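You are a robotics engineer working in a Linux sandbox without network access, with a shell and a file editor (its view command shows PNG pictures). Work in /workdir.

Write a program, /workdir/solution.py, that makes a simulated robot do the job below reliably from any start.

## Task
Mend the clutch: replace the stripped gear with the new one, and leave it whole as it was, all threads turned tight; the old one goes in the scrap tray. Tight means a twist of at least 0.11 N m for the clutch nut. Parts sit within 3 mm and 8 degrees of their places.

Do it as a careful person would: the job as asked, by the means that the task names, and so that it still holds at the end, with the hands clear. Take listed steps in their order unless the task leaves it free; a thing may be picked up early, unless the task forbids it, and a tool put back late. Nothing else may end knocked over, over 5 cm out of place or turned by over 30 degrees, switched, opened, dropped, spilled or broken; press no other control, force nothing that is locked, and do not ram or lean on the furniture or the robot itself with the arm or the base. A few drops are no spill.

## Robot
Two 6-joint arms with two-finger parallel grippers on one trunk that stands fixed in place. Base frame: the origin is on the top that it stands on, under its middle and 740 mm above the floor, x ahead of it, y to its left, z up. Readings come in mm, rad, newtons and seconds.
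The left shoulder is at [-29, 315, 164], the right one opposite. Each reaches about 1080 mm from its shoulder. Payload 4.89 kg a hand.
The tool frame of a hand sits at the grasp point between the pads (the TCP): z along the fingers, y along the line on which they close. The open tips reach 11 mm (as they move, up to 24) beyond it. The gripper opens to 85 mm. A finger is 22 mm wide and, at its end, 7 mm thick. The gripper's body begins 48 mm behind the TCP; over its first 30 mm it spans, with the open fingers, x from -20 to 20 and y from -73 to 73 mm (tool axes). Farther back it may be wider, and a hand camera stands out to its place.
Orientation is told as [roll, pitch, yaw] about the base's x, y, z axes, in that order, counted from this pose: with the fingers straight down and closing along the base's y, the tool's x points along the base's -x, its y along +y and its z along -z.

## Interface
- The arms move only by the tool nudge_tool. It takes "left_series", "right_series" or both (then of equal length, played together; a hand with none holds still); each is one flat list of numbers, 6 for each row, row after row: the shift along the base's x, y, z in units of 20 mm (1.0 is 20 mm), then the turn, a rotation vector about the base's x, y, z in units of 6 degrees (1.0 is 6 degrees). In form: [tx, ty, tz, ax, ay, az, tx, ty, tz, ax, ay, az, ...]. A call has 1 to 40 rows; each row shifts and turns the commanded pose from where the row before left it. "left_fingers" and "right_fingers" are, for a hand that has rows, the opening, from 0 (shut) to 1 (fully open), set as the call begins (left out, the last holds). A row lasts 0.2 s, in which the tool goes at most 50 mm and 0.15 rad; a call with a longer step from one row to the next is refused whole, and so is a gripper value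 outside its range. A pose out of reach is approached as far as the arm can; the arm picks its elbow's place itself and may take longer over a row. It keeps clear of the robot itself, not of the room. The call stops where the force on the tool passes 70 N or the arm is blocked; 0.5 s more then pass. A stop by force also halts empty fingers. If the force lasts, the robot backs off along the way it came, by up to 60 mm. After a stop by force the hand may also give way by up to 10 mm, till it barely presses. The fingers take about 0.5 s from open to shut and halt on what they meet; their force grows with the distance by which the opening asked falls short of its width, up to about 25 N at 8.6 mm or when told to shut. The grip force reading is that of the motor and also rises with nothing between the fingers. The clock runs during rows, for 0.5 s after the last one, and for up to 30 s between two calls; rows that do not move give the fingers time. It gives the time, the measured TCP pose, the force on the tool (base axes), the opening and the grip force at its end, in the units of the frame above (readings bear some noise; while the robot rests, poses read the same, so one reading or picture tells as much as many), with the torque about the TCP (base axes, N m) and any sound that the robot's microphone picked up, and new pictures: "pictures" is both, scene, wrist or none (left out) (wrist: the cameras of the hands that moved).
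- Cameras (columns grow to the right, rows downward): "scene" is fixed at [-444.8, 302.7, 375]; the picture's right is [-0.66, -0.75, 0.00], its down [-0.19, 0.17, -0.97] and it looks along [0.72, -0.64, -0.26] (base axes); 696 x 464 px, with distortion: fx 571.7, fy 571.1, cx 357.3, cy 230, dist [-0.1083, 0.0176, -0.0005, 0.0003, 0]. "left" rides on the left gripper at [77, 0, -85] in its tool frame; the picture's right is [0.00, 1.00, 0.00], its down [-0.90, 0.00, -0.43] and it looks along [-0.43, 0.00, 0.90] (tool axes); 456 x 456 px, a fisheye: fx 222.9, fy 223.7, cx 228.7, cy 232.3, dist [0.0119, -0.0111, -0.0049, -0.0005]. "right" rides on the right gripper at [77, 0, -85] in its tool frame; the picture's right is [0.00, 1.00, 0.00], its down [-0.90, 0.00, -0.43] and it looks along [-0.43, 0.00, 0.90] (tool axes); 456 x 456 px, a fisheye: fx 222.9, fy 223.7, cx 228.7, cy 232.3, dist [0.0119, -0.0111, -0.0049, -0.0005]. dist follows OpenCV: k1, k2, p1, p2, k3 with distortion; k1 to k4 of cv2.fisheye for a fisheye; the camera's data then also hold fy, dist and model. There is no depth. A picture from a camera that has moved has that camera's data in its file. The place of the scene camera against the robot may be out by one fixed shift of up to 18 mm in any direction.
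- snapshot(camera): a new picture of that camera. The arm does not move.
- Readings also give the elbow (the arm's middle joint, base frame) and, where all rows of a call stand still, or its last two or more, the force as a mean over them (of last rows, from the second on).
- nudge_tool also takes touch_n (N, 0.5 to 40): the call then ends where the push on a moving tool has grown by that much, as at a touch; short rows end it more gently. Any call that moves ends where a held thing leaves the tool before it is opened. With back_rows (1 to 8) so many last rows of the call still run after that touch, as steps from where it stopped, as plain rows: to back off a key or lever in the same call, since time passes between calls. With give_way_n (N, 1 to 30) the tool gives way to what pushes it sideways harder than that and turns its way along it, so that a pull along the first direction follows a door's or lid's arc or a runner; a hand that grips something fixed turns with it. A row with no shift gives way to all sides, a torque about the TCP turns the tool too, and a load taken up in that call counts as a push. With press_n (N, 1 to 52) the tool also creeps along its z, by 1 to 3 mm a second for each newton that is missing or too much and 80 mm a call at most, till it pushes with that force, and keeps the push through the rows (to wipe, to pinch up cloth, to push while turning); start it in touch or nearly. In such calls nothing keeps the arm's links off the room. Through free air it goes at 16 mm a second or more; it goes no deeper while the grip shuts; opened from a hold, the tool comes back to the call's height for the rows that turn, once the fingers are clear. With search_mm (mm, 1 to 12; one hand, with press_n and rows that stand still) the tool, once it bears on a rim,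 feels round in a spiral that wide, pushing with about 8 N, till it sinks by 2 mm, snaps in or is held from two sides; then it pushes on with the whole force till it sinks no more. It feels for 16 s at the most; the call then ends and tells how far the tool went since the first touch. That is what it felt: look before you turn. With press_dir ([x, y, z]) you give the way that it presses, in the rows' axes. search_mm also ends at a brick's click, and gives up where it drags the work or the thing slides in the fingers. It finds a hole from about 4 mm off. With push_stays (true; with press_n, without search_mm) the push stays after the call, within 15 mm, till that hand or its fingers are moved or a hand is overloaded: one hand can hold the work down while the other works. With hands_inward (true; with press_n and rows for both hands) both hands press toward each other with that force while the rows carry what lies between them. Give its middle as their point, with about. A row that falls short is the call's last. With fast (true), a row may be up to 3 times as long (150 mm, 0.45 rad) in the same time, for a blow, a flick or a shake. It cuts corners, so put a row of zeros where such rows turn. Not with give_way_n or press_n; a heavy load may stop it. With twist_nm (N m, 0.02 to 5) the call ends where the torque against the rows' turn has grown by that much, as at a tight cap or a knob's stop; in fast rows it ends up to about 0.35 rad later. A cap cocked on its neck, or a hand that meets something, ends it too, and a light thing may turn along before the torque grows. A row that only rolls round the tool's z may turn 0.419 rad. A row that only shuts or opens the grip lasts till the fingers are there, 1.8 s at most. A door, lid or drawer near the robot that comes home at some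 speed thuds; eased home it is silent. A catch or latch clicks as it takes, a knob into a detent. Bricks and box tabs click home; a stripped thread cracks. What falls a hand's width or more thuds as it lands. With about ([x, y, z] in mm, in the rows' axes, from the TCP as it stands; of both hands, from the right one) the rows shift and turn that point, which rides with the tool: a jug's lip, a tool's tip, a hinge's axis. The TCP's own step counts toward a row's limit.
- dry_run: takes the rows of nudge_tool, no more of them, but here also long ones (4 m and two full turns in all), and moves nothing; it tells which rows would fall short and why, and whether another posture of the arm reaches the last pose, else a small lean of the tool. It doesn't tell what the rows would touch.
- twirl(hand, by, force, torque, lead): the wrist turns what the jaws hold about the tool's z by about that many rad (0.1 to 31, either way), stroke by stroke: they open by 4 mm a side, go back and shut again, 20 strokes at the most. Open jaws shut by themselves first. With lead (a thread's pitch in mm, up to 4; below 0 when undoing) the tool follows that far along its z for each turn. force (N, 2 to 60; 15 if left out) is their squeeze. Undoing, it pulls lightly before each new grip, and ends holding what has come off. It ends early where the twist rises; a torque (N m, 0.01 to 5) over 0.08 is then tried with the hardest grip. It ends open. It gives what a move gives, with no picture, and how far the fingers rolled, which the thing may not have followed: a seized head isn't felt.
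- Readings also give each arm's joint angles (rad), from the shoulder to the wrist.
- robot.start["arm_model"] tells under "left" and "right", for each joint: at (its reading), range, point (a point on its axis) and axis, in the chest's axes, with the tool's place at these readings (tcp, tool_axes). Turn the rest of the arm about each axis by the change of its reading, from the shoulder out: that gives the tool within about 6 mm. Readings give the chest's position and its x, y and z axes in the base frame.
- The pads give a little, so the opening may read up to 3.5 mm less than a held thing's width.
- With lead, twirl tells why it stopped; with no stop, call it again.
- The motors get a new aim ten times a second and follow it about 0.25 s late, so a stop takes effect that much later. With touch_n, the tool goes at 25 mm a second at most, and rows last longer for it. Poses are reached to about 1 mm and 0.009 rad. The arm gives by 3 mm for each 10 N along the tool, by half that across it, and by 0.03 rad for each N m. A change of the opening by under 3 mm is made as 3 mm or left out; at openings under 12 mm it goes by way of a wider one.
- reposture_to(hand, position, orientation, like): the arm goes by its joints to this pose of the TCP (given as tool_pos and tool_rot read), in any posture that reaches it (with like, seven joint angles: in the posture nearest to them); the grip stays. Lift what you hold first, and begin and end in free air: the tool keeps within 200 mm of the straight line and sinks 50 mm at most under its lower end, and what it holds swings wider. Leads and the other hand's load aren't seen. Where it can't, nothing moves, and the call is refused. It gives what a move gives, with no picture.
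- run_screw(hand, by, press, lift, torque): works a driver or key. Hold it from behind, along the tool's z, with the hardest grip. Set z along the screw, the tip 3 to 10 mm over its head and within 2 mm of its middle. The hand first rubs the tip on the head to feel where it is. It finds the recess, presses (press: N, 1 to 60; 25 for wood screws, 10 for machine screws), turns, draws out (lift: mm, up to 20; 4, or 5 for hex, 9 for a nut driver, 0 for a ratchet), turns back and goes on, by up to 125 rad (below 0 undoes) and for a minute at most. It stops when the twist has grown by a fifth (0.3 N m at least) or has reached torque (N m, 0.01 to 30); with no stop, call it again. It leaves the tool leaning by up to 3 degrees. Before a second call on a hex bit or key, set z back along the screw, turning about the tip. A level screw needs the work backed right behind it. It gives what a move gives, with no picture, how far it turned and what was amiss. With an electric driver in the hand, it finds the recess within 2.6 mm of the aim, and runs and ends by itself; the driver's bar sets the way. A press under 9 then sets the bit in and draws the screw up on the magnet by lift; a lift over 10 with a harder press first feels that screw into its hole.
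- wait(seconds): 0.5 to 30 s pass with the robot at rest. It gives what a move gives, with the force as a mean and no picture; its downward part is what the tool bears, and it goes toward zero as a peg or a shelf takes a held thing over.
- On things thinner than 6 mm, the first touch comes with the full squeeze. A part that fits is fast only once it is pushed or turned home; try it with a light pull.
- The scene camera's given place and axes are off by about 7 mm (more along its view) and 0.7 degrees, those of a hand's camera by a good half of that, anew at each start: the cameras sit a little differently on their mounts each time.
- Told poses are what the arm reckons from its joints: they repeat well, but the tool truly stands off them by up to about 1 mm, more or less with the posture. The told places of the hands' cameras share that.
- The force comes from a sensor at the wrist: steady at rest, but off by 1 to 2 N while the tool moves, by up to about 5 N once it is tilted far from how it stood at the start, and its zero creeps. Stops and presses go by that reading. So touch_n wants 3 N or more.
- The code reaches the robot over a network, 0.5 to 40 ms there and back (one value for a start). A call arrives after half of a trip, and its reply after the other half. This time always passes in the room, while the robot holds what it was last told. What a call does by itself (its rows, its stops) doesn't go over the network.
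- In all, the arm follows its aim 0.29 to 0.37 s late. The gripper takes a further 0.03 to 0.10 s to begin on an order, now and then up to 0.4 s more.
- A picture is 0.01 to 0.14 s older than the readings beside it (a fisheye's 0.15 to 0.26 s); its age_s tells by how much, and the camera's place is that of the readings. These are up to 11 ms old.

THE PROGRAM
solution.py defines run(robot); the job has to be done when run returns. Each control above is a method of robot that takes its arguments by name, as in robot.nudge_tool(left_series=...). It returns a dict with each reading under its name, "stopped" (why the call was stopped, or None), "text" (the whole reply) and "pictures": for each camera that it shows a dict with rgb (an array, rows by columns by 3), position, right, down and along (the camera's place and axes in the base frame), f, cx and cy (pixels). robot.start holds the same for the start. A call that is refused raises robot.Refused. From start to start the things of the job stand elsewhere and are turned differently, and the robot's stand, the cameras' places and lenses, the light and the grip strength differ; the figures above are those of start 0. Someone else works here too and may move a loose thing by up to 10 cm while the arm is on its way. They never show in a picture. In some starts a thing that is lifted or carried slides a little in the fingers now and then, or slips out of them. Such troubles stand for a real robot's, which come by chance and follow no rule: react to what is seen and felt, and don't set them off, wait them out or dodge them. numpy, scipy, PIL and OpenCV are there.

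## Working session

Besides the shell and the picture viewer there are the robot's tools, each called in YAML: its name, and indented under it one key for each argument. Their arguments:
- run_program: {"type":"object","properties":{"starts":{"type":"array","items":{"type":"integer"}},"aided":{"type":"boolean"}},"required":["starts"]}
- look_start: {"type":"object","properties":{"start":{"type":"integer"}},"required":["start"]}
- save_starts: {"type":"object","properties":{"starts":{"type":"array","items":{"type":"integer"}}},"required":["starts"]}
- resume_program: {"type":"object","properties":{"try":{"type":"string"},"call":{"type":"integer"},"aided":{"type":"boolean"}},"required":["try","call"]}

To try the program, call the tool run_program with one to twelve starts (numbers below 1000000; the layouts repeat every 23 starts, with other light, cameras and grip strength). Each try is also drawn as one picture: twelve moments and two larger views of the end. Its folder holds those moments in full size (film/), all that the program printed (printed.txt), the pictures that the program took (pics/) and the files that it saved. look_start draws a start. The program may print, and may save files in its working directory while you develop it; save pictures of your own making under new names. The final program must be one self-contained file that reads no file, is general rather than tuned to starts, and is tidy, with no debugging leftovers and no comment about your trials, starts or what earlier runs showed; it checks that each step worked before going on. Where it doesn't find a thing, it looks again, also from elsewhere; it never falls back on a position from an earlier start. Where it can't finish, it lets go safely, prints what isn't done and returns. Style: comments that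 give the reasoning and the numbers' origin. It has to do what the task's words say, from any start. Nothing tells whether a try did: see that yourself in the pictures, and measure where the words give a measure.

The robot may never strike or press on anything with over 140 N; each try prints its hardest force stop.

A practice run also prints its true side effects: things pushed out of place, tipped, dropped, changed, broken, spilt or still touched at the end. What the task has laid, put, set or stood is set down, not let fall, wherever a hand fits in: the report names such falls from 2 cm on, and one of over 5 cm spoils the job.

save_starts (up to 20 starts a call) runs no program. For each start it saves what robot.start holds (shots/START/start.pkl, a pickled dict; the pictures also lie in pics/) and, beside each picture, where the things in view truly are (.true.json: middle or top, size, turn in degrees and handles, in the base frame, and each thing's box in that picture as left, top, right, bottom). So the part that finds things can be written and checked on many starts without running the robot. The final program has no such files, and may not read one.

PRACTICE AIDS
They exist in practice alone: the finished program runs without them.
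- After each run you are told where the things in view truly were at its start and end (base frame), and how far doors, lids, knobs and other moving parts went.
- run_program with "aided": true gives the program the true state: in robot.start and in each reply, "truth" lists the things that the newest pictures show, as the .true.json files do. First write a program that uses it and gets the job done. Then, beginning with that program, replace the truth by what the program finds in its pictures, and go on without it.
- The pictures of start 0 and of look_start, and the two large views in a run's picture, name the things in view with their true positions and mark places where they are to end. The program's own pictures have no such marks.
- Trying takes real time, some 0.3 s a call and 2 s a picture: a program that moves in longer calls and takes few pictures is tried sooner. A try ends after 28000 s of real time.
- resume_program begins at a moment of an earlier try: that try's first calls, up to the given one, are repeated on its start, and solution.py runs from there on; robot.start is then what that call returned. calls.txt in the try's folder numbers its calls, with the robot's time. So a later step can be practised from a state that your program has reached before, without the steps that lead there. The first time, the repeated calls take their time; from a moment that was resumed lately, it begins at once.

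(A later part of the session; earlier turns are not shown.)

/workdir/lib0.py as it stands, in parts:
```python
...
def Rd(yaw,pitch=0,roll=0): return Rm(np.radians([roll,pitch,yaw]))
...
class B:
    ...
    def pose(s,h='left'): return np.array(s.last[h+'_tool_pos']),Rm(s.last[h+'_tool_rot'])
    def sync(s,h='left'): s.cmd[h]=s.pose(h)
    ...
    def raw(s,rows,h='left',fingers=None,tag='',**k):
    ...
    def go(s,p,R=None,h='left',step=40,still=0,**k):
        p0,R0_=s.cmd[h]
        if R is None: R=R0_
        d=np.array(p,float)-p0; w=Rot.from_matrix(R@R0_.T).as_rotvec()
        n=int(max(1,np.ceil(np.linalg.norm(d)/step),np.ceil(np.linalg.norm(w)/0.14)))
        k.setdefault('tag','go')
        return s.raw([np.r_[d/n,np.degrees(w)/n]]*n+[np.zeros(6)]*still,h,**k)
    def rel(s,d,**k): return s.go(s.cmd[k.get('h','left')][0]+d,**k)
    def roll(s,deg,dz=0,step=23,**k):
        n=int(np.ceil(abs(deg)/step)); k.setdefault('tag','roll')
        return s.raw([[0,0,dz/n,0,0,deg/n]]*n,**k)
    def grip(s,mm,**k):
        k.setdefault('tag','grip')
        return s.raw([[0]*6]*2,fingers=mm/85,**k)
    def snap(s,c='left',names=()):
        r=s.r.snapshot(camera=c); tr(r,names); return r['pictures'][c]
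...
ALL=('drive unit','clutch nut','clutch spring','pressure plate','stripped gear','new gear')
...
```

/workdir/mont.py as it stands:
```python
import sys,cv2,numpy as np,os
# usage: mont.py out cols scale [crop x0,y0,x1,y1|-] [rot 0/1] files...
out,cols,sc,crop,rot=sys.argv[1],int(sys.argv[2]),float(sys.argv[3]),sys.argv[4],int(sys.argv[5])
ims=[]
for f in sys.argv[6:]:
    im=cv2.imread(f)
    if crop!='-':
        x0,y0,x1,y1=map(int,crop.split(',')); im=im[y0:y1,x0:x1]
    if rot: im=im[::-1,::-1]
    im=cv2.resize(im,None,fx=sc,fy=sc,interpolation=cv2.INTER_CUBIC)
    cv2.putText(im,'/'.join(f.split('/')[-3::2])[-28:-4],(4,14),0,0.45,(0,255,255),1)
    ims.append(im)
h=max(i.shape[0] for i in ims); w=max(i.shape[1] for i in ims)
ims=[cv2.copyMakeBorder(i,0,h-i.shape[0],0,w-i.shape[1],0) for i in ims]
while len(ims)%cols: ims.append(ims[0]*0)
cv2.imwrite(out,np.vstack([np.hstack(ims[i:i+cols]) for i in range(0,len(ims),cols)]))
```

resume_program:
  try: "runs/011_start0"
  call: 324
  aided: true

```text
start 0: the program ran to its end; ended at 460 s after 6 calls; force stops 0; side effects: slipper spur is still touched; picture: runs/012_start0/film.png
truly, at the start (base frame, mm): drive unit middle [109.0, -219.0, 51.0], turned -76.0 degrees; new gear middle [155.0, -342.0, 17.0], turned -84.0 degrees; pressure plate middle [109.0, -221.0, 71.0], turned -76.0 degrees; clutch spring middle [109.0, -221.0, 85.0], turned -76.0 degrees; clutch nut middle [109.0, -221.0, 98.0], turned -76.0 degrees; stripped gear middle [109.0, -221.0, 62.0], turned -76.0 degrees; scrap tray top [200.0, -25.0, 4.0], turned -90.0 degrees; leaflet middle [382.0, -156.0, 133.0], turned -87.0 degrees; scrap tray middle [200.0, -25.0, 11.0], turned -90.0 degrees
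truly, at the end (base frame, mm): drive unit middle [112.0, -222.0, 51.0], turned -75.0 degrees; new gear middle [112.0, -224.0, 62.0], turned -18.0 degrees; pressure plate middle [180.0, -130.0, 7.0], turned -75.0 degrees; clutch spring middle [230.0, -140.0, 7.0], turned -75.0 degrees; clutch nut middle [229.0, -200.0, 7.0], turned -65.0 degrees; stripped gear middle [205.0, -24.0, 8.0], turned -73.0 degrees; scrap tray top [203.0, -25.0, 4.0], turned -90.0 degrees; gear stand middle [155.0, -342.0, 9.0], turned -84.0 degrees; scrap tray middle [203.0, -25.0, 11.0], turned -90.0 degrees; leaflet middle [382.0, -156.0, 133.0], turned -87.0 degrees
      in hand [-0.3  0.3 15.7] [111.0, -221.0, 108.0] 0
go t 436.2 [110.9, -218.5, 125.3] [-0.005, -0.208, -1.294] F [0.5, 1.3, 0.4] T [-0.15, 0.08, -0.03] w 48.4 25.1 q7 -0.016 
      in hand [ 0.3  0.4 14.5] [112.0, -221.0, 111.0] 2
go t 437.1 [110.8, -218.3, 122.3] [-0.005, -0.208, -1.292] F [1.2, 1.5, 0.1] T [-0.2, 0.14, -0.06] w 48.4 24.5 q7 -0.014 
      in hand [ 0.4 -0.5 14.5] [111.0, -221.0, 108.0] 2
go t 439.4 [110.7, -218.3, 114.7] [-0.005, -0.209, -1.292] F [0.3, 1.3, 0.2] T [-0.18, 0.03, -0.02] w 48.4 24.7 q7 -0.014 
      in hand [ 0.4 -0.4 14.9] [111.0, -221.0, 100.0] 2
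 t 441.1 [110.7, -218.3, 100.2] [-0.005, -0.209, -1.292] F [0.59, 0.91, 0.55] T [-0.16, 0.09, -0.04] w 48.4 24.4 q7 -0.014 
      in hand [ 0.3 -0.4 14.4] [111.0, -221.0, 86.0] 2
 t 459.8 [111.5, -221.3, 74.4] [-0.003, -0.215, -1.299] F [0.41, 1.66, 7.38] T [-0.23, 0.03, -0.01] w 48.4 24.2 q7 -0.021 ['the left tool went since the first touch: [0.8, -3.0, -1.8]']
      in hand [-0.  -0.2 12.7] [112.0, -224.0, 62.0] 0
       [('drive unit', [112.0, -222.0, 51.0], -75.0, 0), ('new gear', [112.0, -224.0, 62.0], -18.0, 0), ('pressure plate', [180.0, -130.0, 7.0], -75.0, 0), ('clutch spring', [230.0, -140.0, 7.0], -75.0, 0), ('clutch nut', [229.0, -200.0, 7.0], -65.0, 0), ('stripped gear', [205.0, -24.0, 8.0], -73.0, 0)]
real 15.5884370803833
```

```bash
cd /workdir; cat > ex.py <<'E'
def run(robot):
    t0=time.time()
    b=B(robot)
    def inhand(n='new gear'):
        p,R=b.pose()
        for t in b.last['truth']:
            if t['name']==n: print('      in hand',np.round(R.T@(np.array(t['centre'])-p),1),t['centre'],t['tilt'],t['yaw'],[(t['centre'],t['yaw']) for t in b.last['truth'] if t['name']=='drive unit'])
    b.rel([0,0,-10],step=2,touch_n=3,tag=None)
    for i in range(7):
        b.rel([0,0,-18],step=1,touch_n=3,tag=None); inhand()
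        if i==6: break
        b.rel([0,0,13],step=3,tag=None)
        b.raw([[0,0,0,0,0,1.3]],about=[float(x) for x in b.pose()[1][:,2]*14.5],tag=None); b.sync()
    b.grip(60); b.snap(names=ALL)
    b.rel([0,0,80],step=15)
    S=np.array([110.9,-221,0])
    def put(xy,zg,w,zbot,name):
        b.go([*xy,170],Rd(-74),fingers=w/85,tag=None); 
        for yaw in (-164,-74):
            b.go([*xy,zg+25],Rd(yaw),tag=None);b.go([*xy,zg],step=10,tag=None); b.grip(0); b.grip(w,tag=None) if yaw==-164 else None
        inhand(name)
        b.go([*xy,150],tag=None); b.go(S+[0,0,zg+105],tag=None); b.snap(); inhand(name)
        b.rel([0,0,-12],step=1,touch_n=3); inhand(name)
        if b.last['stopped']:
            b.raw([[0]*6]*5,press_n=6,give_way_n=1); inhand(name)
        b.go([*b.cmd['left'][0][:2],zg+zbot+4],step=2,touch_n=3); b.rel([0,0,-8],step=1,touch_n=3); inhand(name)
        b.grip(w,tag=None); b.snap(names=ALL); b.rel([0,0,60],step=15,tag=None)
    put([180,-130],29.5,32,65,'pressure plate')
    put([230.4,-140.3],27,28,78,'clutch spring')
    put([229.4,-200],27,36,97.5,'clutch nut')
    print('real',time.time()-t0)
E
cat lib0.py ex.py > solution.py; cat runs/012_start0/calls.txt | tail -7
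```

```text
324 433.0 s snapshot
325 436.2 s nudge_tool
326 437.1 s nudge_tool
327 439.4 s nudge_tool
328 441.1 s nudge_tool
329 459.8 s nudge_tool
330 459.8 s snapshot
```

resume_program:
  try: "runs/012_start0"
  call: 328
  aided: true

```text
start 0: the program ran to its end; ended at 571 s after 75 calls; force stops 0; side effects: none; picture: runs/013_start0/film.png
truly, at the start (base frame, mm): drive unit middle [109.0, -219.0, 51.0], turned -76.0 degrees; new gear middle [155.0, -342.0, 17.0], turned -84.0 degrees; pressure plate middle [109.0, -221.0, 71.0], turned -76.0 degrees; clutch spring middle [109.0, -221.0, 85.0], turned -76.0 degrees; clutch nut middle [109.0, -221.0, 98.0], turned -76.0 degrees; stripped gear middle [109.0, -221.0, 62.0], turned -76.0 degrees; scrap tray top [200.0, -25.0, 4.0], turned -90.0 degrees; leaflet middle [382.0, -156.0, 133.0], turned -87.0 degrees; scrap tray middle [200.0, -25.0, 11.0], turned -90.0 degrees
truly, at the end (base frame, mm): drive unit middle [110.0, -218.0, 51.0], turned -74.0 degrees; new gear middle [111.0, -221.0, 62.0], turned -10.0 degrees; pressure plate middle [111.0, -220.0, 72.0], turned -75.0 degrees; clutch spring middle [111.0, -221.0, 85.0], turned -75.0 degrees; clutch nut middle [111.0, -220.0, 104.0], turned -62.0 degrees; stripped gear middle [205.0, -24.0, 8.0], turned -73.0 degrees; scrap tray top [203.0, -25.0, 4.0], turned -90.0 degrees; gear stand middle [155.0, -342.0, 9.0], turned -84.0 degrees; scrap tray middle [203.0, -25.0, 11.0], turned -90.0 degrees; leaflet middle [382.0, -156.0, 133.0], turned -87.0 degrees
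.002, -1.292] F [0.6, -0.1, 1.3] T [0.01, 0.08, 0.0] w 11.2 25.1 q7 -0.01 ["stopped in row 7 (left hand): the force on the tool changed by as much as was asked; the commanded pose now lies on the row's line, as far along as the tool got"]
      in hand [ 0.2  0.4 21.1] [111.0, -221.0, 85.0] 0 -75.0 [([110.0, -219.0, 51.0], -74.0)]
       [('drive unit', [110.0, -219.0, 51.0], -74.0, 0), ('new gear', [111.0, -221.0, 62.0], -10.0, 0), ('pressure plate', [111.0, -221.0, 72.0], -75.0, 0), ('clutch spring', [111.0, -221.0, 85.0], -75.0, 0), ('clutch nut', [229.0, -200.0, 7.0], -65.0, 0), ('stripped gear', [205.0, -24.0, 8.0], -73.0, 0)]
grip t 550.9 [229.5, -199.9, 27.7] [0.0, 0.004, -2.859] F [0.65, 0.04, 0.94] T [-0.01, 0.12, 0.02] w 21.6 24.4 q7 -1.763 
grip t 558.0 [229.8, -200.2, 28.1] [0.002, 0.004, -1.292] F [0.23, 0.01, 0.73] T [0.0, 0.04, 0.01] w 21.6 24.3 q7 -0.197 
      in hand [ 0.1  0.2 21.1] [230.0, -200.0, 7.0] 1 -64.0 [([110.0, -219.0, 51.0], -74.0)]
      in hand [ 0.5 -0.1 20.9] [111.0, -221.0, 112.0] 1 -64.0 [([110.0, -219.0, 51.0], -74.0)]
go t 563.6 [111.1, -221.4, 125.7] [0.0, 0.004, -1.292] F [0.4, 0.1, 0.4] T [-0.03, 0.08, -0.01] w 21.6 24.7 q7 -0.01 ["stopped in row 11 (left hand): the force on the tool changed by as much as was asked; the commanded pose now lies on the row's line, as far along as the tool got"]
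      in hand [ 0.3  0.  20.7] [111.0, -221.0, 105.0] 0 -63.0 [([111.0, -219.0, 51.0], -74.0)]
 t 565.3 [111.5, -221.1, 125.5] [0.004, 0.002, -1.292] F [0.75, 0.96, 4.78] T [0.05, 0.02, -0.01] w 21.6 24.8 q7 -0.009 
      in hand [-0.1  0.4 21.5] [112.0, -221.0, 104.0] 0 -62.0 [([111.0, -219.0, 51.0], -74.0)]
go t 566.5 [110.8, -220.5, 125.5] [0.004, 0.005, -1.292] F [0.7, -0.1, -2.1] T [0.06, 0.03, -0.01] w 21.6 24.7 q7 -0.009 
go t 567.8 [110.9, -220.6, 125.5] [0.005, 0.005, -1.292] F [0.6, -0.1, 0.3] T [0.03, 0.04, -0.01] w 21.6 24.9 q7 -0.009 ["stopped in row 4 (left hand): the force on the tool changed by as much as was asked; the commanded pose now lies on the row's line, as far along as the tool got"]
      in hand [ 0.4  0.2 21.5] [111.0, -220.0, 104.0] 0 -62.0 [([110.0, -218.0, 51.0], -74.0)]
       [('drive unit', [110.0, -218.0, 51.0], -74.0, 0), ('new gear', [111.0, -221.0, 62.0], -10.0, 0), ('pressure plate', [111.0, -220.0, 72.0], -75.0, 0), ('clutch spring', [111.0, -221.0, 85.0], -75.0, 0), ('clutch nut', [111.0, -220.0, 104.0], -62.0, 0), ('stripped gear', [205.0, -24.0, 8.0], -73.0, 0)]
real 72.38002920150757
```

```bash
cd /workdir; R=$(ls -d runs/* | tail -1); cat $R/printed.txt | cut -c1-190; tail -1 $R/calls.txt; P=$R/pics; python3 mont.py v/b.jpg 7 1.8 150,170,310,370 1 $(ls $P/*_left.png | tail -7);
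```

```text
      in hand [ 0.2 -0.4 15.3] [111.0, -221.0, 62.0] 1 -17.0 [([110.0, -219.0, 51.0], -74.0)]
      in hand [ 0.1 -0.  15.2] [111.0, -221.0, 62.0] 1 -16.0 [([110.0, -219.0, 51.0], -74.0)]
      in hand [-0.  -0.3 15.3] [111.0, -221.0, 62.0] 1 -15.0 [([110.0, -219.0, 51.0], -74.0)]
      in hand [ 0.1 -0.1 15.2] [111.0, -221.0, 62.0] 1 -14.0 [([110.0, -219.0, 51.0], -74.0)]
      in hand [ 0.4 -0.4 15.4] [111.0, -221.0, 62.0] 1 -12.0 [([110.0, -219.0, 51.0], -74.0)]
      in hand [ 0.3 -0.  15.5] [111.0, -221.0, 62.0] 1 -11.0 [([110.0, -219.0, 51.0], -74.0)]
      in hand [ 0.5  0.1 15.3] [111.0, -221.0, 62.0] 1 -10.0 [([111.0, -219.0, 51.0], -74.0)]
grip t 486.6 [109.9, -218.6, 77.1] [-0.005, -0.208, -1.159] F [0.65, 0.83, 0.45] T [-0.09, 0.06, -0.03] w 60.8 0.0 q7 0.127 
       [('drive unit', [110.0, -219.0, 51.0], -74.0, 0), ('new gear', [111.0, -221.0, 62.0], -10.0, 0), ('pressure plate', [180.0, -130.0, 7.0], -75.0, 0), ('clutch spring', [230.0, -140.0, 
go t 488.5 [109.7, -217.9, 156.3] [-0.005, -0.208, -1.159] F [0.8, 1.2, -0.3] T [-0.18, 0.08, -0.07] w 60.8 0.1 q7 0.127 
grip t 495.5 [180.2, -130.3, 29.7] [0.0, 0.002, -2.857] F [0.48, 0.25, 0.21] T [-0.08, 0.06, 0.0] w 16.0 24.6 q7 -1.74 
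grip t 502.6 [180.0, -130.2, 30.3] [0.002, 0.0, -1.29] F [0.41, 0.22, 0.13] T [-0.03, 0.06, 0.0] w 16.0 24.6 q7 -0.173 
      in hand [ 0.2  0.  23.3] [180.0, -130.0, 7.0] 0 -75.0 [([110.0, -219.0, 51.0], -74.0)]
      in hand [-0.3 -0.2 23. ] [111.0, -221.0, 111.0] 0 -75.0 [([110.0, -219.0, 51.0], -74.0)]
go t 508.5 [111.0, -220.7, 122.8] [0.004, 0.0, -1.29] F [0.5, 0.3, 0.6] T [-0.04, 0.07, 0.02] w 16.0 24.5 q7 -0.007 
      in hand [-0.3 -0.2 23.8] [111.0, -221.0, 99.0] 0 -75.0 [([110.0, -219.0, 51.0], -74.0)]
go t 511.8 [111.0, -220.7, 99.0] [0.002, 0.0, -1.29] F [0.8, 0.7, 0.6] T [-0.1, 0.12, 0.01] w 16.0 24.9 q7 -0.007 
go t 513.9 [111.2, -220.7, 95.0] [0.002, 0.0, -1.29] F [0.7, 0.7, 0.6] T [-0.1, 0.1, 0.01] w 16.0 25.0 q7 -0.007 ["stopped in row 8 (left hand): the force on the tool changed by as much as w
      in hand [-0.2 -0.3 23. ] [111.0, -221.0, 72.0] 0 -75.0 [([110.0, -219.0, 51.0], -74.0)]
       [('drive unit', [111.0, -219.0, 51.0], -74.0, 0), ('new gear', [111.0, -221.0, 62.0], -10.0, 0), ('pressure plate', [111.0, -221.0, 72.0], -75.0, 0), ('clutch spring', [230.0, -140.0,
grip t 524.0 [230.4, -140.8, 27.8] [-0.004, -0.002, -2.862] F [0.46, 0.35, 0.53] T [-0.06, 0.03, 0.01] w 11.2 24.6 q7 -1.817 
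grip t 531.0 [229.9, -140.7, 28.1] [-0.002, -0.002, -1.292] F [0.37, 0.19, 0.52] T [-0.03, 0.05, 0.01] w 11.2 25.1 q7 -0.248 
      in hand [-0.3  0.1 21.1] [230.0, -141.0, 7.0] 0 -75.0 [([111.0, -219.0, 51.0], -74.0)]
      in hand [-0.5  0.1 20.9] [111.0, -221.0, 112.0] 0 -75.0 [([111.0, -219.0, 51.0], -74.0)]
go t 537.1 [110.5, -221.4, 121.1] [-0.002, -0.002, -1.292] F [0.1, 0.4, 0.0] T [-0.05, 0.01, 0.02] w 11.2 25.2 q7 -0.01 
      in hand [ 0.3  0.6 21.1] [111.0, -221.0, 100.0] 0 -75.0 [([110.0, -219.0, 51.0], -74.0)]
go t 539.0 [110.6, -221.2, 110.3] [-0.002, -0.002, -1.292] F [0.9, 0.2, 0.4] T [-0.03, 0.14, 0.01] w 11.2 24.7 q7 -0.01 
go t 540.9 [110.7, -221.3, 106.1] [-0.002, -0.002, -1.292] F [0.6, -0.1, 1.3] T [0.01, 0.08, 0.0] w 11.2 25.1 q7 -0.01 ["stopped in row 7 (left hand): the force on the tool changed by as muc
      in hand [ 0.2  0.4 21.1] [111.0, -221.0, 85.0] 0 -75.0 [([110.0, -219.0, 51.0], -74.0)]
       [('drive unit', [110.0, -219.0, 51.0], -74.0, 0), ('new gear', [111.0, -221.0, 62.0], -10.0, 0), ('pressure plate', [111.0, -221.0, 72.0], -75.0, 0), ('clutch spring', [111.0, -221.0,
grip t 550.9 [229.5, -199.9, 27.7] [0.0, 0.004, -2.859] F [0.65, 0.04, 0.94] T [-0.01, 0.12, 0.02] w 21.6 24.4 q7 -1.763 
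grip t 558.0 [229.8, -200.2, 28.1] [0.002, 0.004, -1.292] F [0.23, 0.01, 0.73] T [0.0, 0.04, 0.01] w 21.6 24.3 q7 -0.197 
      in hand [ 0.1  0.2 21.1] [230.0, -200.0, 7.0] 1 -64.0 [([110.0, -219.0, 51.0], -74.0)]
      in hand [ 0.5 -0.1 20.9] [111.0, -221.0, 112.0] 1 -64.0 [([110.0, -219.0, 51.0], -74.0)]
go t 563.6 [111.1, -221.4, 125.7] [0.0, 0.004, -1.292] F [0.4, 0.1, 0.4] T [-0.03, 0.08, -0.01] w 21.6 24.7 q7 -0.01 ["stopped in row 11 (left hand): the force on the tool changed by as much
      in hand [ 0.3  0.  20.7] [111.0, -221.0, 105.0] 0 -63.0 [([111.0, -219.0, 51.0], -74.0)]
 t 565.3 [111.5, -221.1, 125.5] [0.004, 0.002, -1.292] F [0.75, 0.96, 4.78] T [0.05, 0.02, -0.01] w 21.6 24.8 q7 -0.009 
      in hand [-0.1  0.4 21.5] [112.0, -221.0, 104.0] 0 -62.0 [([111.0, -219.0, 51.0], -74.0)]
go t 566.5 [110.8, -220.5, 125.5] [0.004, 0.005, -1.292] F [0.7, -0.1, -2.1] T [0.06, 0.03, -0.01] w 21.6 24.7 q7 -0.009 
go t 567.8 [110.9, -220.6, 125.5] [0.005, 0.005, -1.292] F [0.6, -0.1, 0.3] T [0.03, 0.04, -0.01] w 21.6 24.9 q7 -0.009 ["stopped in row 4 (left hand): the force on the tool changed by as mu
      in hand [ 0.4  0.2 21.5] [111.0, -220.0, 104.0] 0 -62.0 [([110.0, -218.0, 51.0], -74.0)]
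       [('drive unit', [110.0, -218.0, 51.0], -74.0, 0), ('new gear', [111.0, -221.0, 62.0], -10.0, 0), ('pressure plate', [111.0, -220.0, 72.0], -75.0, 0), ('clutch spring', [111.0, -221.0,
real 72.38002920150757
403 570.6 s nudge_tool
```

View /workdir/v/b.jpg

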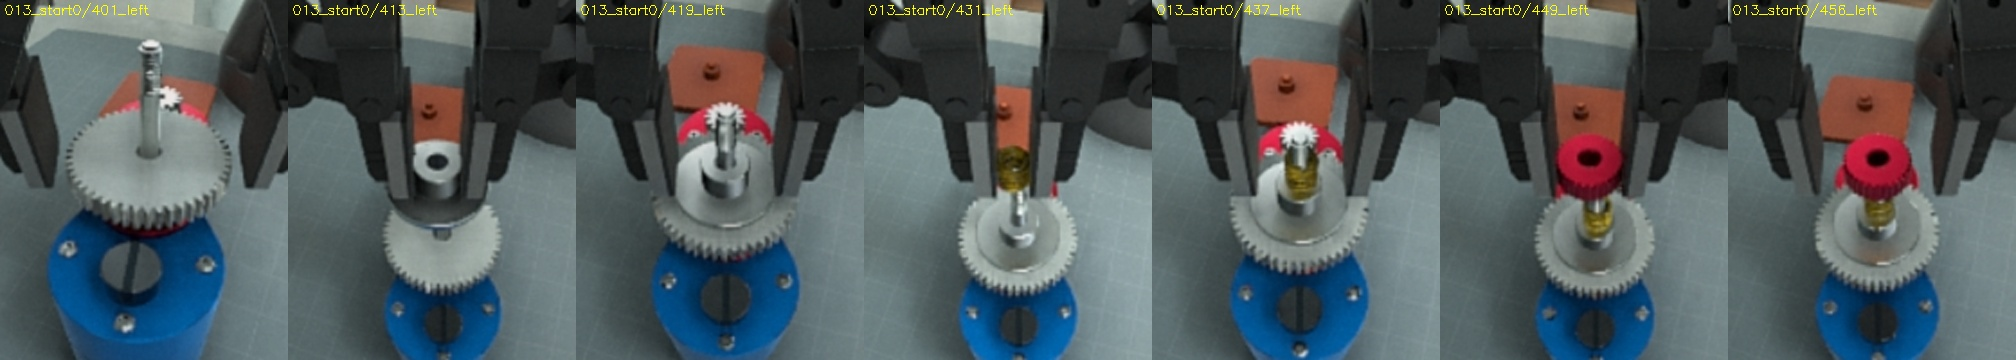

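```bash
cd /workdir && ls && cat lib0.py && cat ex.py && cat mont.py && ls runs && tail -5 runs/013_start0/calls.txt
```

```text
ex.py
lib0.py
mont.py
pics
runs
shots
solution.py
start0
summ.py
v
import numpy as np, cv2, pickle, os, time
from scipy.spatial.transform import Rotation as Rot
R0=np.diag([-1.,1,-1])
def Rm(rpy): return Rot.from_euler('xyz',rpy).as_matrix()@R0
def Rd(yaw,pitch=0,roll=0): return Rm(np.radians([roll,pitch,yaw]))
STD=('time_s','left_tool','left_wrist','left_ft','left_grip','left_grasp','left_joint','left_elbow','right_','chest','left_mean','left joints allow')
class B:
    def __init__(s,robot):
        s.r=robot; s.last=robot.start; s.cmd={}
        for h in('left','right'): s.sync(h)
    def pose(s,h='left'): return np.array(s.last[h+'_tool_pos']),Rm(s.last[h+'_tool_rot'])
    def sync(s,h='left'): s.cmd[h]=s.pose(h)
    def show(s,h='left',tag=''):
        l=s.last
        ex=[x for x in l['text'].split('\n') if not x.startswith(STD)]
        print(tag,'t',l['time_s'],l[h+'_tool_pos'],l[h+'_tool_rot'],'F',l.get(h+'_mean force',l[h+'_wrist_force']),'T',l[h+'_ft_torque'],'w',l[h+'_grip_width'],l[h+'_grasp_force'],'q7',l[h+'_joint angles'][6],ex or '')
    def raw(s,rows,h='left',fingers=None,tag='',**k):
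        rows=np.array(rows,float).reshape(-1,6)
        if fingers is not None: k[h+'_fingers']=fingers
        s.last=s.r.nudge_tool(**{h+'_series':[float(x) for x in (rows/[20,20,20,6,6,6]).ravel()]},**k)
        p,R=s.cmd[h]
        for r in rows: p=p+r[:3]; R=Rot.from_rotvec(np.radians(r[3:])).as_matrix()@R
        s.cmd[h]=(p,R)
        if s.last['stopped'] or 'press_n' in k or np.linalg.norm(s.pose(h)[0]-p)>5: s.sync(h)
        if tag is not None: s.show(h,tag)
        return s.last
    def go(s,p,R=None,h='left',step=40,still=0,**k):
        p0,R0_=s.cmd[h]
        if R is None: R=R0_
        d=np.array(p,float)-p0; w=Rot.from_matrix(R@R0_.T).as_rotvec()
        n=int(max(1,np.ceil(np.linalg.norm(d)/step),np.ceil(np.linalg.norm(w)/0.14)))
        k.setdefault('tag','go')
        return s.raw([np.r_[d/n,np.degrees(w)/n]]*n+[np.zeros(6)]*still,h,**k)
    def rel(s,d,**k): return s.go(s.cmd[k.get('h','left')][0]+d,**k)
    def roll(s,deg,dz=0,step=23,**k):
        n=int(np.ceil(abs(deg)/step)); k.setdefault('tag','roll')
        return s.raw([[0,0,dz/n,0,0,deg/n]]*n,**k)
    def grip(s,mm,**k):
        k.setdefault('tag','grip')
        return s.raw([[0]*6]*2,fingers=mm/85,**k)
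    def snap(s,c='left',names=()):
        r=s.r.snapshot(camera=c); tr(r,names); return r['pictures'][c]
def tr(r,names=('drive unit','clutch nut')):
    if names: print('      ',[(t['name'],t['centre'],t['yaw'],t['tilt']) for t in r.get('truth',[]) if t['name'] in names and 'centre' in t])
ALL=('drive unit','clutch nut','clutch spring','pressure plate','stripped gear','new gear')
def park(b,q1,r,z):
    base=np.array([60,-420.])
    p,R=b.cmd['right']; q0=b.last['right_joint angles'][0]
    d=p[:2]-base; r0=np.linalg.norm(d); a0=np.arctan2(d[1],d[0])
    a1=q1+(a0-q0)*r0/r
    n=int(max(abs(a1-a0)/0.06,abs(r-r0)/30,1))+1
    rows=[];last=p
    for i in range(1,n+1):
        f=i/n; a=a0+(a1-a0)*f; rr=r0+(r-r0)*f
        q=np.array([*(base+rr*np.array([np.cos(a),np.sin(a)])),p[2]+(z-p[2])*f])
        rows.append([*(q-last),0,0,np.degrees(a1-a0)/n]); last=q
    for i in range(0,n,40): b.raw(rows[i:i+40],h='right',tag='park')
def dry(b,p,R):
    p0,R0_=b.cmd['left']; w=Rot.from_matrix(R@R0_.T).as_rotvec()
    return b.r.dry_run(left_series=[float(x) for x in np.r_[(p-p0)/20,np.degrees(w)/6]])['text']
def run(robot):
    t0=time.time()
    b=B(robot)
    def inhand(n='new gear'):
        p,R=b.pose()
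        for t in b.last['truth']:
            if t['name']==n: print('      in hand',np.round(R.T@(np.array(t['centre'])-p),1),t['centre'],t['tilt'],t['yaw'],[(t['centre'],t['yaw']) for t in b.last['truth'] if t['name']=='drive unit'])
    b.rel([0,0,-10],step=2,touch_n=3,tag=None)
    for i in range(7):
        b.rel([0,0,-18],step=1,touch_n=3,tag=None); inhand()
        if i==6: break
        b.rel([0,0,13],step=3,tag=None)
        b.raw([[0,0,0,0,0,1.3]],about=[float(x) for x in b.pose()[1][:,2]*14.5],tag=None); b.sync()
    b.grip(60); b.snap(names=ALL)
    b.rel([0,0,80],step=15)
    S=np.array([110.9,-221,0])
    def put(xy,zg,w,zbot,name):
        b.go([*xy,170],Rd(-74),fingers=w/85,tag=None); 
        for yaw in (-164,-74):
            b.go([*xy,zg+25],Rd(yaw),tag=None);b.go([*xy,zg],step=10,tag=None); b.grip(0); b.grip(w,tag=None) if yaw==-164 else None
        inhand(name)
        b.go([*xy,150],tag=None); b.go(S+[0,0,zg+105],tag=None); b.snap(); inhand(name)
        b.rel([0,0,-12],step=1,touch_n=3); inhand(name)
        if b.last['stopped']:
            b.raw([[0]*6]*5,press_n=6,give_way_n=1); inhand(name)
        b.go([*b.cmd['left'][0][:2],zg+zbot+4],step=2,touch_n=3); b.rel([0,0,-8],step=1,touch_n=3); inhand(name)
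        b.grip(w,tag=None); b.snap(names=ALL); b.rel([0,0,60],step=15,tag=None)
    put([180,-130],29.5,32,65,'pressure plate')
    put([230.4,-140.3],27,28,78,'clutch spring')
    put([229.4,-200],27,36,97.5,'clutch nut')
    print('real',time.time()-t0)
import sys,cv2,numpy as np,os
# usage: mont.py out cols scale [crop x0,y0,x1,y1|-] [rot 0/1] files...
out,cols,sc,crop,rot=sys.argv[1],int(sys.argv[2]),float(sys.argv[3]),sys.argv[4],int(sys.argv[5])
ims=[]
for f in sys.argv[6:]:
    im=cv2.imread(f)
    if crop!='-':
        x0,y0,x1,y1=map(int,crop.split(',')); im=im[y0:y1,x0:x1]
    if rot: im=im[::-1,::-1]
    im=cv2.resize(im,None,fx=sc,fy=sc,interpolation=cv2.INTER_CUBIC)
    cv2.putText(im,'/'.join(f.split('/')[-3::2])[-28:-4],(4,14),0,0.45,(0,255,255),1)
    ims.append(im)
h=max(i.shape[0] for i in ims); w=max(i.shape[1] for i in ims)
ims=[cv2.copyMakeBorder(i,0,h-i.shape[0],0,w-i.shape[1],0) for i in ims]
while len(ims)%cols: ims.append(ims[0]*0)
cv2.imwrite(out,np.vstack([np.hstack(ims[i:i+cols]) for i in range(0,len(ims),cols)]))
003_start0
004_start0
005_start0
006_start0
007_start0
008_start0
009_start0
010_start0
011_start0
012_start0
013_start0
399 566.5 s nudge_tool
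400 567.8 s nudge_tool
401 569.1 s nudge_tool
402 569.1 s snapshot
403 570.6 s nudge_tool
```

```bash
cd /workdir && tail -30 runs/013_start0/printed.txt | cut -c1-400; ls runs/013_start0; ls runs/013_start0/pics | tail; cat shots/0/pics/000_left.true.json | head -150
```

```text
      in hand [-0.3 -0.2 23. ] [111.0, -221.0, 111.0] 0 -75.0 [([110.0, -219.0, 51.0], -74.0)]
go t 508.5 [111.0, -220.7, 122.8] [0.004, 0.0, -1.29] F [0.5, 0.3, 0.6] T [-0.04, 0.07, 0.02] w 16.0 24.5 q7 -0.007 
      in hand [-0.3 -0.2 23.8] [111.0, -221.0, 99.0] 0 -75.0 [([110.0, -219.0, 51.0], -74.0)]
go t 511.8 [111.0, -220.7, 99.0] [0.002, 0.0, -1.29] F [0.8, 0.7, 0.6] T [-0.1, 0.12, 0.01] w 16.0 24.9 q7 -0.007 
go t 513.9 [111.2, -220.7, 95.0] [0.002, 0.0, -1.29] F [0.7, 0.7, 0.6] T [-0.1, 0.1, 0.01] w 16.0 25.0 q7 -0.007 ["stopped in row 8 (left hand): the force on the tool changed by as much as was asked; the commanded pose now lies on the row's line, as far along as the tool got"]
      in hand [-0.2 -0.3 23. ] [111.0, -221.0, 72.0] 0 -75.0 [([110.0, -219.0, 51.0], -74.0)]
       [('drive unit', [111.0, -219.0, 51.0], -74.0, 0), ('new gear', [111.0, -221.0, 62.0], -10.0, 0), ('pressure plate', [111.0, -221.0, 72.0], -75.0, 0), ('clutch spring', [230.0, -140.0, 7.0], -75.0, 0), ('clutch nut', [229.0, -200.0, 7.0], -65.0, 0), ('stripped gear', [205.0, -24.0, 8.0], -73.0, 0)]
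grip t 524.0 [230.4, -140.8, 27.8] [-0.004, -0.002, -2.862] F [0.46, 0.35, 0.53] T [-0.06, 0.03, 0.01] w 11.2 24.6 q7 -1.817 
grip t 531.0 [229.9, -140.7, 28.1] [-0.002, -0.002, -1.292] F [0.37, 0.19, 0.52] T [-0.03, 0.05, 0.01] w 11.2 25.1 q7 -0.248 
      in hand [-0.3  0.1 21.1] [230.0, -141.0, 7.0] 0 -75.0 [([111.0, -219.0, 51.0], -74.0)]
      in hand [-0.5  0.1 20.9] [111.0, -221.0, 112.0] 0 -75.0 [([111.0, -219.0, 51.0], -74.0)]
go t 537.1 [110.5, -221.4, 121.1] [-0.002, -0.002, -1.292] F [0.1, 0.4, 0.0] T [-0.05, 0.01, 0.02] w 11.2 25.2 q7 -0.01 
      in hand [ 0.3  0.6 21.1] [111.0, -221.0, 100.0] 0 -75.0 [([110.0, -219.0, 51.0], -74.0)]
go t 539.0 [110.6, -221.2, 110.3] [-0.002, -0.002, -1.292] F [0.9, 0.2, 0.4] T [-0.03, 0.14, 0.01] w 11.2 24.7 q7 -0.01 
go t 540.9 [110.7, -221.3, 106.1] [-0.002, -0.002, -1.292] F [0.6, -0.1, 1.3] T [0.01, 0.08, 0.0] w 11.2 25.1 q7 -0.01 ["stopped in row 7 (left hand): the force on the tool changed by as much as was asked; the commanded pose now lies on the row's line, as far along as the tool got"]
      in hand [ 0.2  0.4 21.1] [111.0, -221.0, 85.0] 0 -75.0 [([110.0, -219.0, 51.0], -74.0)]
       [('drive unit', [110.0, -219.0, 51.0], -74.0, 0), ('new gear', [111.0, -221.0, 62.0], -10.0, 0), ('pressure plate', [111.0, -221.0, 72.0], -75.0, 0), ('clutch spring', [111.0, -221.0, 85.0], -75.0, 0), ('clutch nut', [229.0, -200.0, 7.0], -65.0, 0), ('stripped gear', [205.0, -24.0, 8.0], -73.0, 0)]
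grip t 550.9 [229.5, -199.9, 27.7] [0.0, 0.004, -2.859] F [0.65, 0.04, 0.94] T [-0.01, 0.12, 0.02] w 21.6 24.4 q7 -1.763 
grip t 558.0 [229.8, -200.2, 28.1] [0.002, 0.004, -1.292] F [0.23, 0.01, 0.73] T [0.0, 0.04, 0.01] w 21.6 24.3 q7 -0.197 
      in hand [ 0.1  0.2 21.1] [230.0, -200.0, 7.0] 1 -64.0 [([110.0, -219.0, 51.0], -74.0)]
      in hand [ 0.5 -0.1 20.9] [111.0, -221.0, 112.0] 1 -64.0 [([110.0, -219.0, 51.0], -74.0)]
go t 563.6 [111.1, -221.4, 125.7] [0.0, 0.004, -1.292] F [0.4, 0.1, 0.4] T [-0.03, 0.08, -0.01] w 21.6 24.7 q7 -0.01 ["stopped in row 11 (left hand): the force on the tool changed by as much as was asked; the commanded pose now lies on the row's line, as far along as the tool got"]
      in hand [ 0.3  0.  20.7] [111.0, -221.0, 105.0] 0 -63.0 [([111.0, -219.0, 51.0], -74.0)]
 t 565.3 [111.5, -221.1, 125.5] [0.004, 0.002, -1.292] F [0.75, 0.96, 4.78] T [0.05, 0.02, -0.01] w 21.6 24.8 q7 -0.009 
      in hand [-0.1  0.4 21.5] [112.0, -221.0, 104.0] 0 -62.0 [([111.0, -219.0, 51.0], -74.0)]
go t 566.5 [110.8, -220.5, 125.5] [0.004, 0.005, -1.292] F [0.7, -0.1, -2.1] T [0.06, 0.03, -0.01] w 21.6 24.7 q7 -0.009 
go t 567.8 [110.9, -220.6, 125.5] [0.005, 0.005, -1.292] F [0.6, -0.1, 0.3] T [0.03, 0.04, -0.01] w 21.6 24.9 q7 -0.009 ["stopped in row 4 (left hand): the force on the tool changed by as much as was asked; the commanded pose now lies on the row's line, as far along as the tool got"]
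      in hand [ 0.4  0.2 21.5] [111.0, -220.0, 104.0] 0 -62.0 [([110.0, -218.0, 51.0], -74.0)]
       [('drive unit', [110.0, -218.0, 51.0], -74.0, 0), ('new gear', [111.0, -221.0, 62.0], -10.0, 0), ('pressure plate', [111.0, -220.0, 72.0], -75.0, 0), ('clutch spring', [111.0, -221.0, 85.0], -75.0, 0), ('clutch nut', [111.0, -220.0, 104.0], -62.0, 0), ('stripped gear', [205.0, -24.0, 8.0], -73.0, 0)]
real 72.38002920150757
calls.txt
film
film.png
pics
printed.txt
solution.py
419_left.json
419_left.png
431_left.json
431_left.png
437_left.json
437_left.png
449_left.json
449_left.png
456_left.json
456_left.png
{"time_s": 0.0, "things": [{"name": "drive unit", "centre": [109.0, -219.0, 51.0], "size": [108.0, 52.0, 101.0], "yaw": -76.0, "tilt": 0, "foot_top_z": [0.0, 101.0], "box": [89, 15, 166, 69]}, {"name": "new gear", "centre": [155.0, -342.0, 17.0], "size": [49.0, 49.0, 7.0], "yaw": -84.0, "tilt": 0, "foot_top_z": [13.0, 20.0], "box": [66, 63, 94, 94]}, {"name": "pressure plate", "centre": [109.0, -221.0, 71.0], "size": [36.0, 36.0, 13.0], "yaw": -76.0, "tilt": 0, "foot_top_z": [65.0, 78.0], "box": [105, 25, 132, 49]}, {"name": "clutch spring", "centre": [109.0, -221.0, 85.0], "size": [11.0, 11.0, 14.0], "yaw": -76.0, "tilt": 0, "foot_top_z": [78.0, 92.0], "box": [111, 30, 120, 38]}, {"name": "clutch nut", "centre": [109.0, -221.0, 98.0], "size": [22.0, 22.0, 13.0], "yaw": -76.0, "tilt": 0, "foot_top_z": [92.0, 105.0], "box": [99, 21, 121, 40]}, {"name": "stripped gear", "centre": [109.0, -221.0, 62.0], "size": [49.0, 49.0, 7.0], "yaw": -76.0, "tilt": 0, "foot_top_z": [58.0, 65.0], "box": [99, 21, 139, 55]}, {"name": "scrap tray", "top": [200.0, -25.0, 4.0], "size": [92.0, 92.0], "yaw": -90.0}, {"name": "leaflet", "centre": [382.0, -156.0, 133.0], "size": [420.0, 193.0,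 265.0], "yaw": -87.0, "tilt": 0, "foot_top_z": [0.0, 265.0], "box": [6, 120, 320, 288]}, {"name": "scrap tray", "centre": [200.0, -25.0, 11.0], "size": [100.0, 100.0, 22.0], "yaw": -90.0, "tilt": 0, "foot_top_z": [0.0, 22.0], "box": [201, 50, 266, 103]}]}
```

View /workdir/start0/pics/000_scene.png

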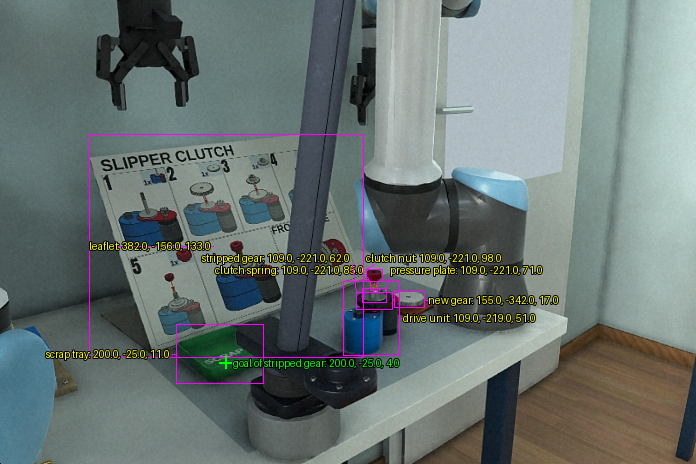

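```bash
cd /workdir && cat > ex.py <<'EOF'
def run(robot):
    t0=time.time()
    b=B(robot)
    def st():
        print('      ',[(t['name'],t['centre'],t['yaw'],t['tilt']) for t in b.last['truth'] if t['name'] in('drive unit','clutch nut','new gear')])
    S=np.array([110.9,-220.6,0])
    b.go(S+[0,0,150],Rd(-74),tag=None)
    b.roll(135,tag=None)
    z=124.
    for i in range(11):
        b.go(S+[0,0,z],step=8,tag=None)
        b.grip(0,tag=None)
        b.raw([[0]*6]*3,press_n=10,tag='press')
        z0=b.pose()[0][2]
        b.roll(-270,press_n=10,twist_nm=0.15,tag='turn'); st()
        stop=b.last['stopped']
        print('   dz',b.pose()[0][2]-z0, b.last['text'][-300:] if stop else '')
        if stop: break
        b.grip(32,tag=None)
        b.sync()
        b.roll(270,tag=None)
        z-=0.75
    b.raw([[0]*6]*3,tag='still'); st()
    b.grip(32); b.snap(names=ALL)
    print('real',time.time()-t0)
EOF
cat lib0.py ex.py > solution.py
```

```text
(no output)
```

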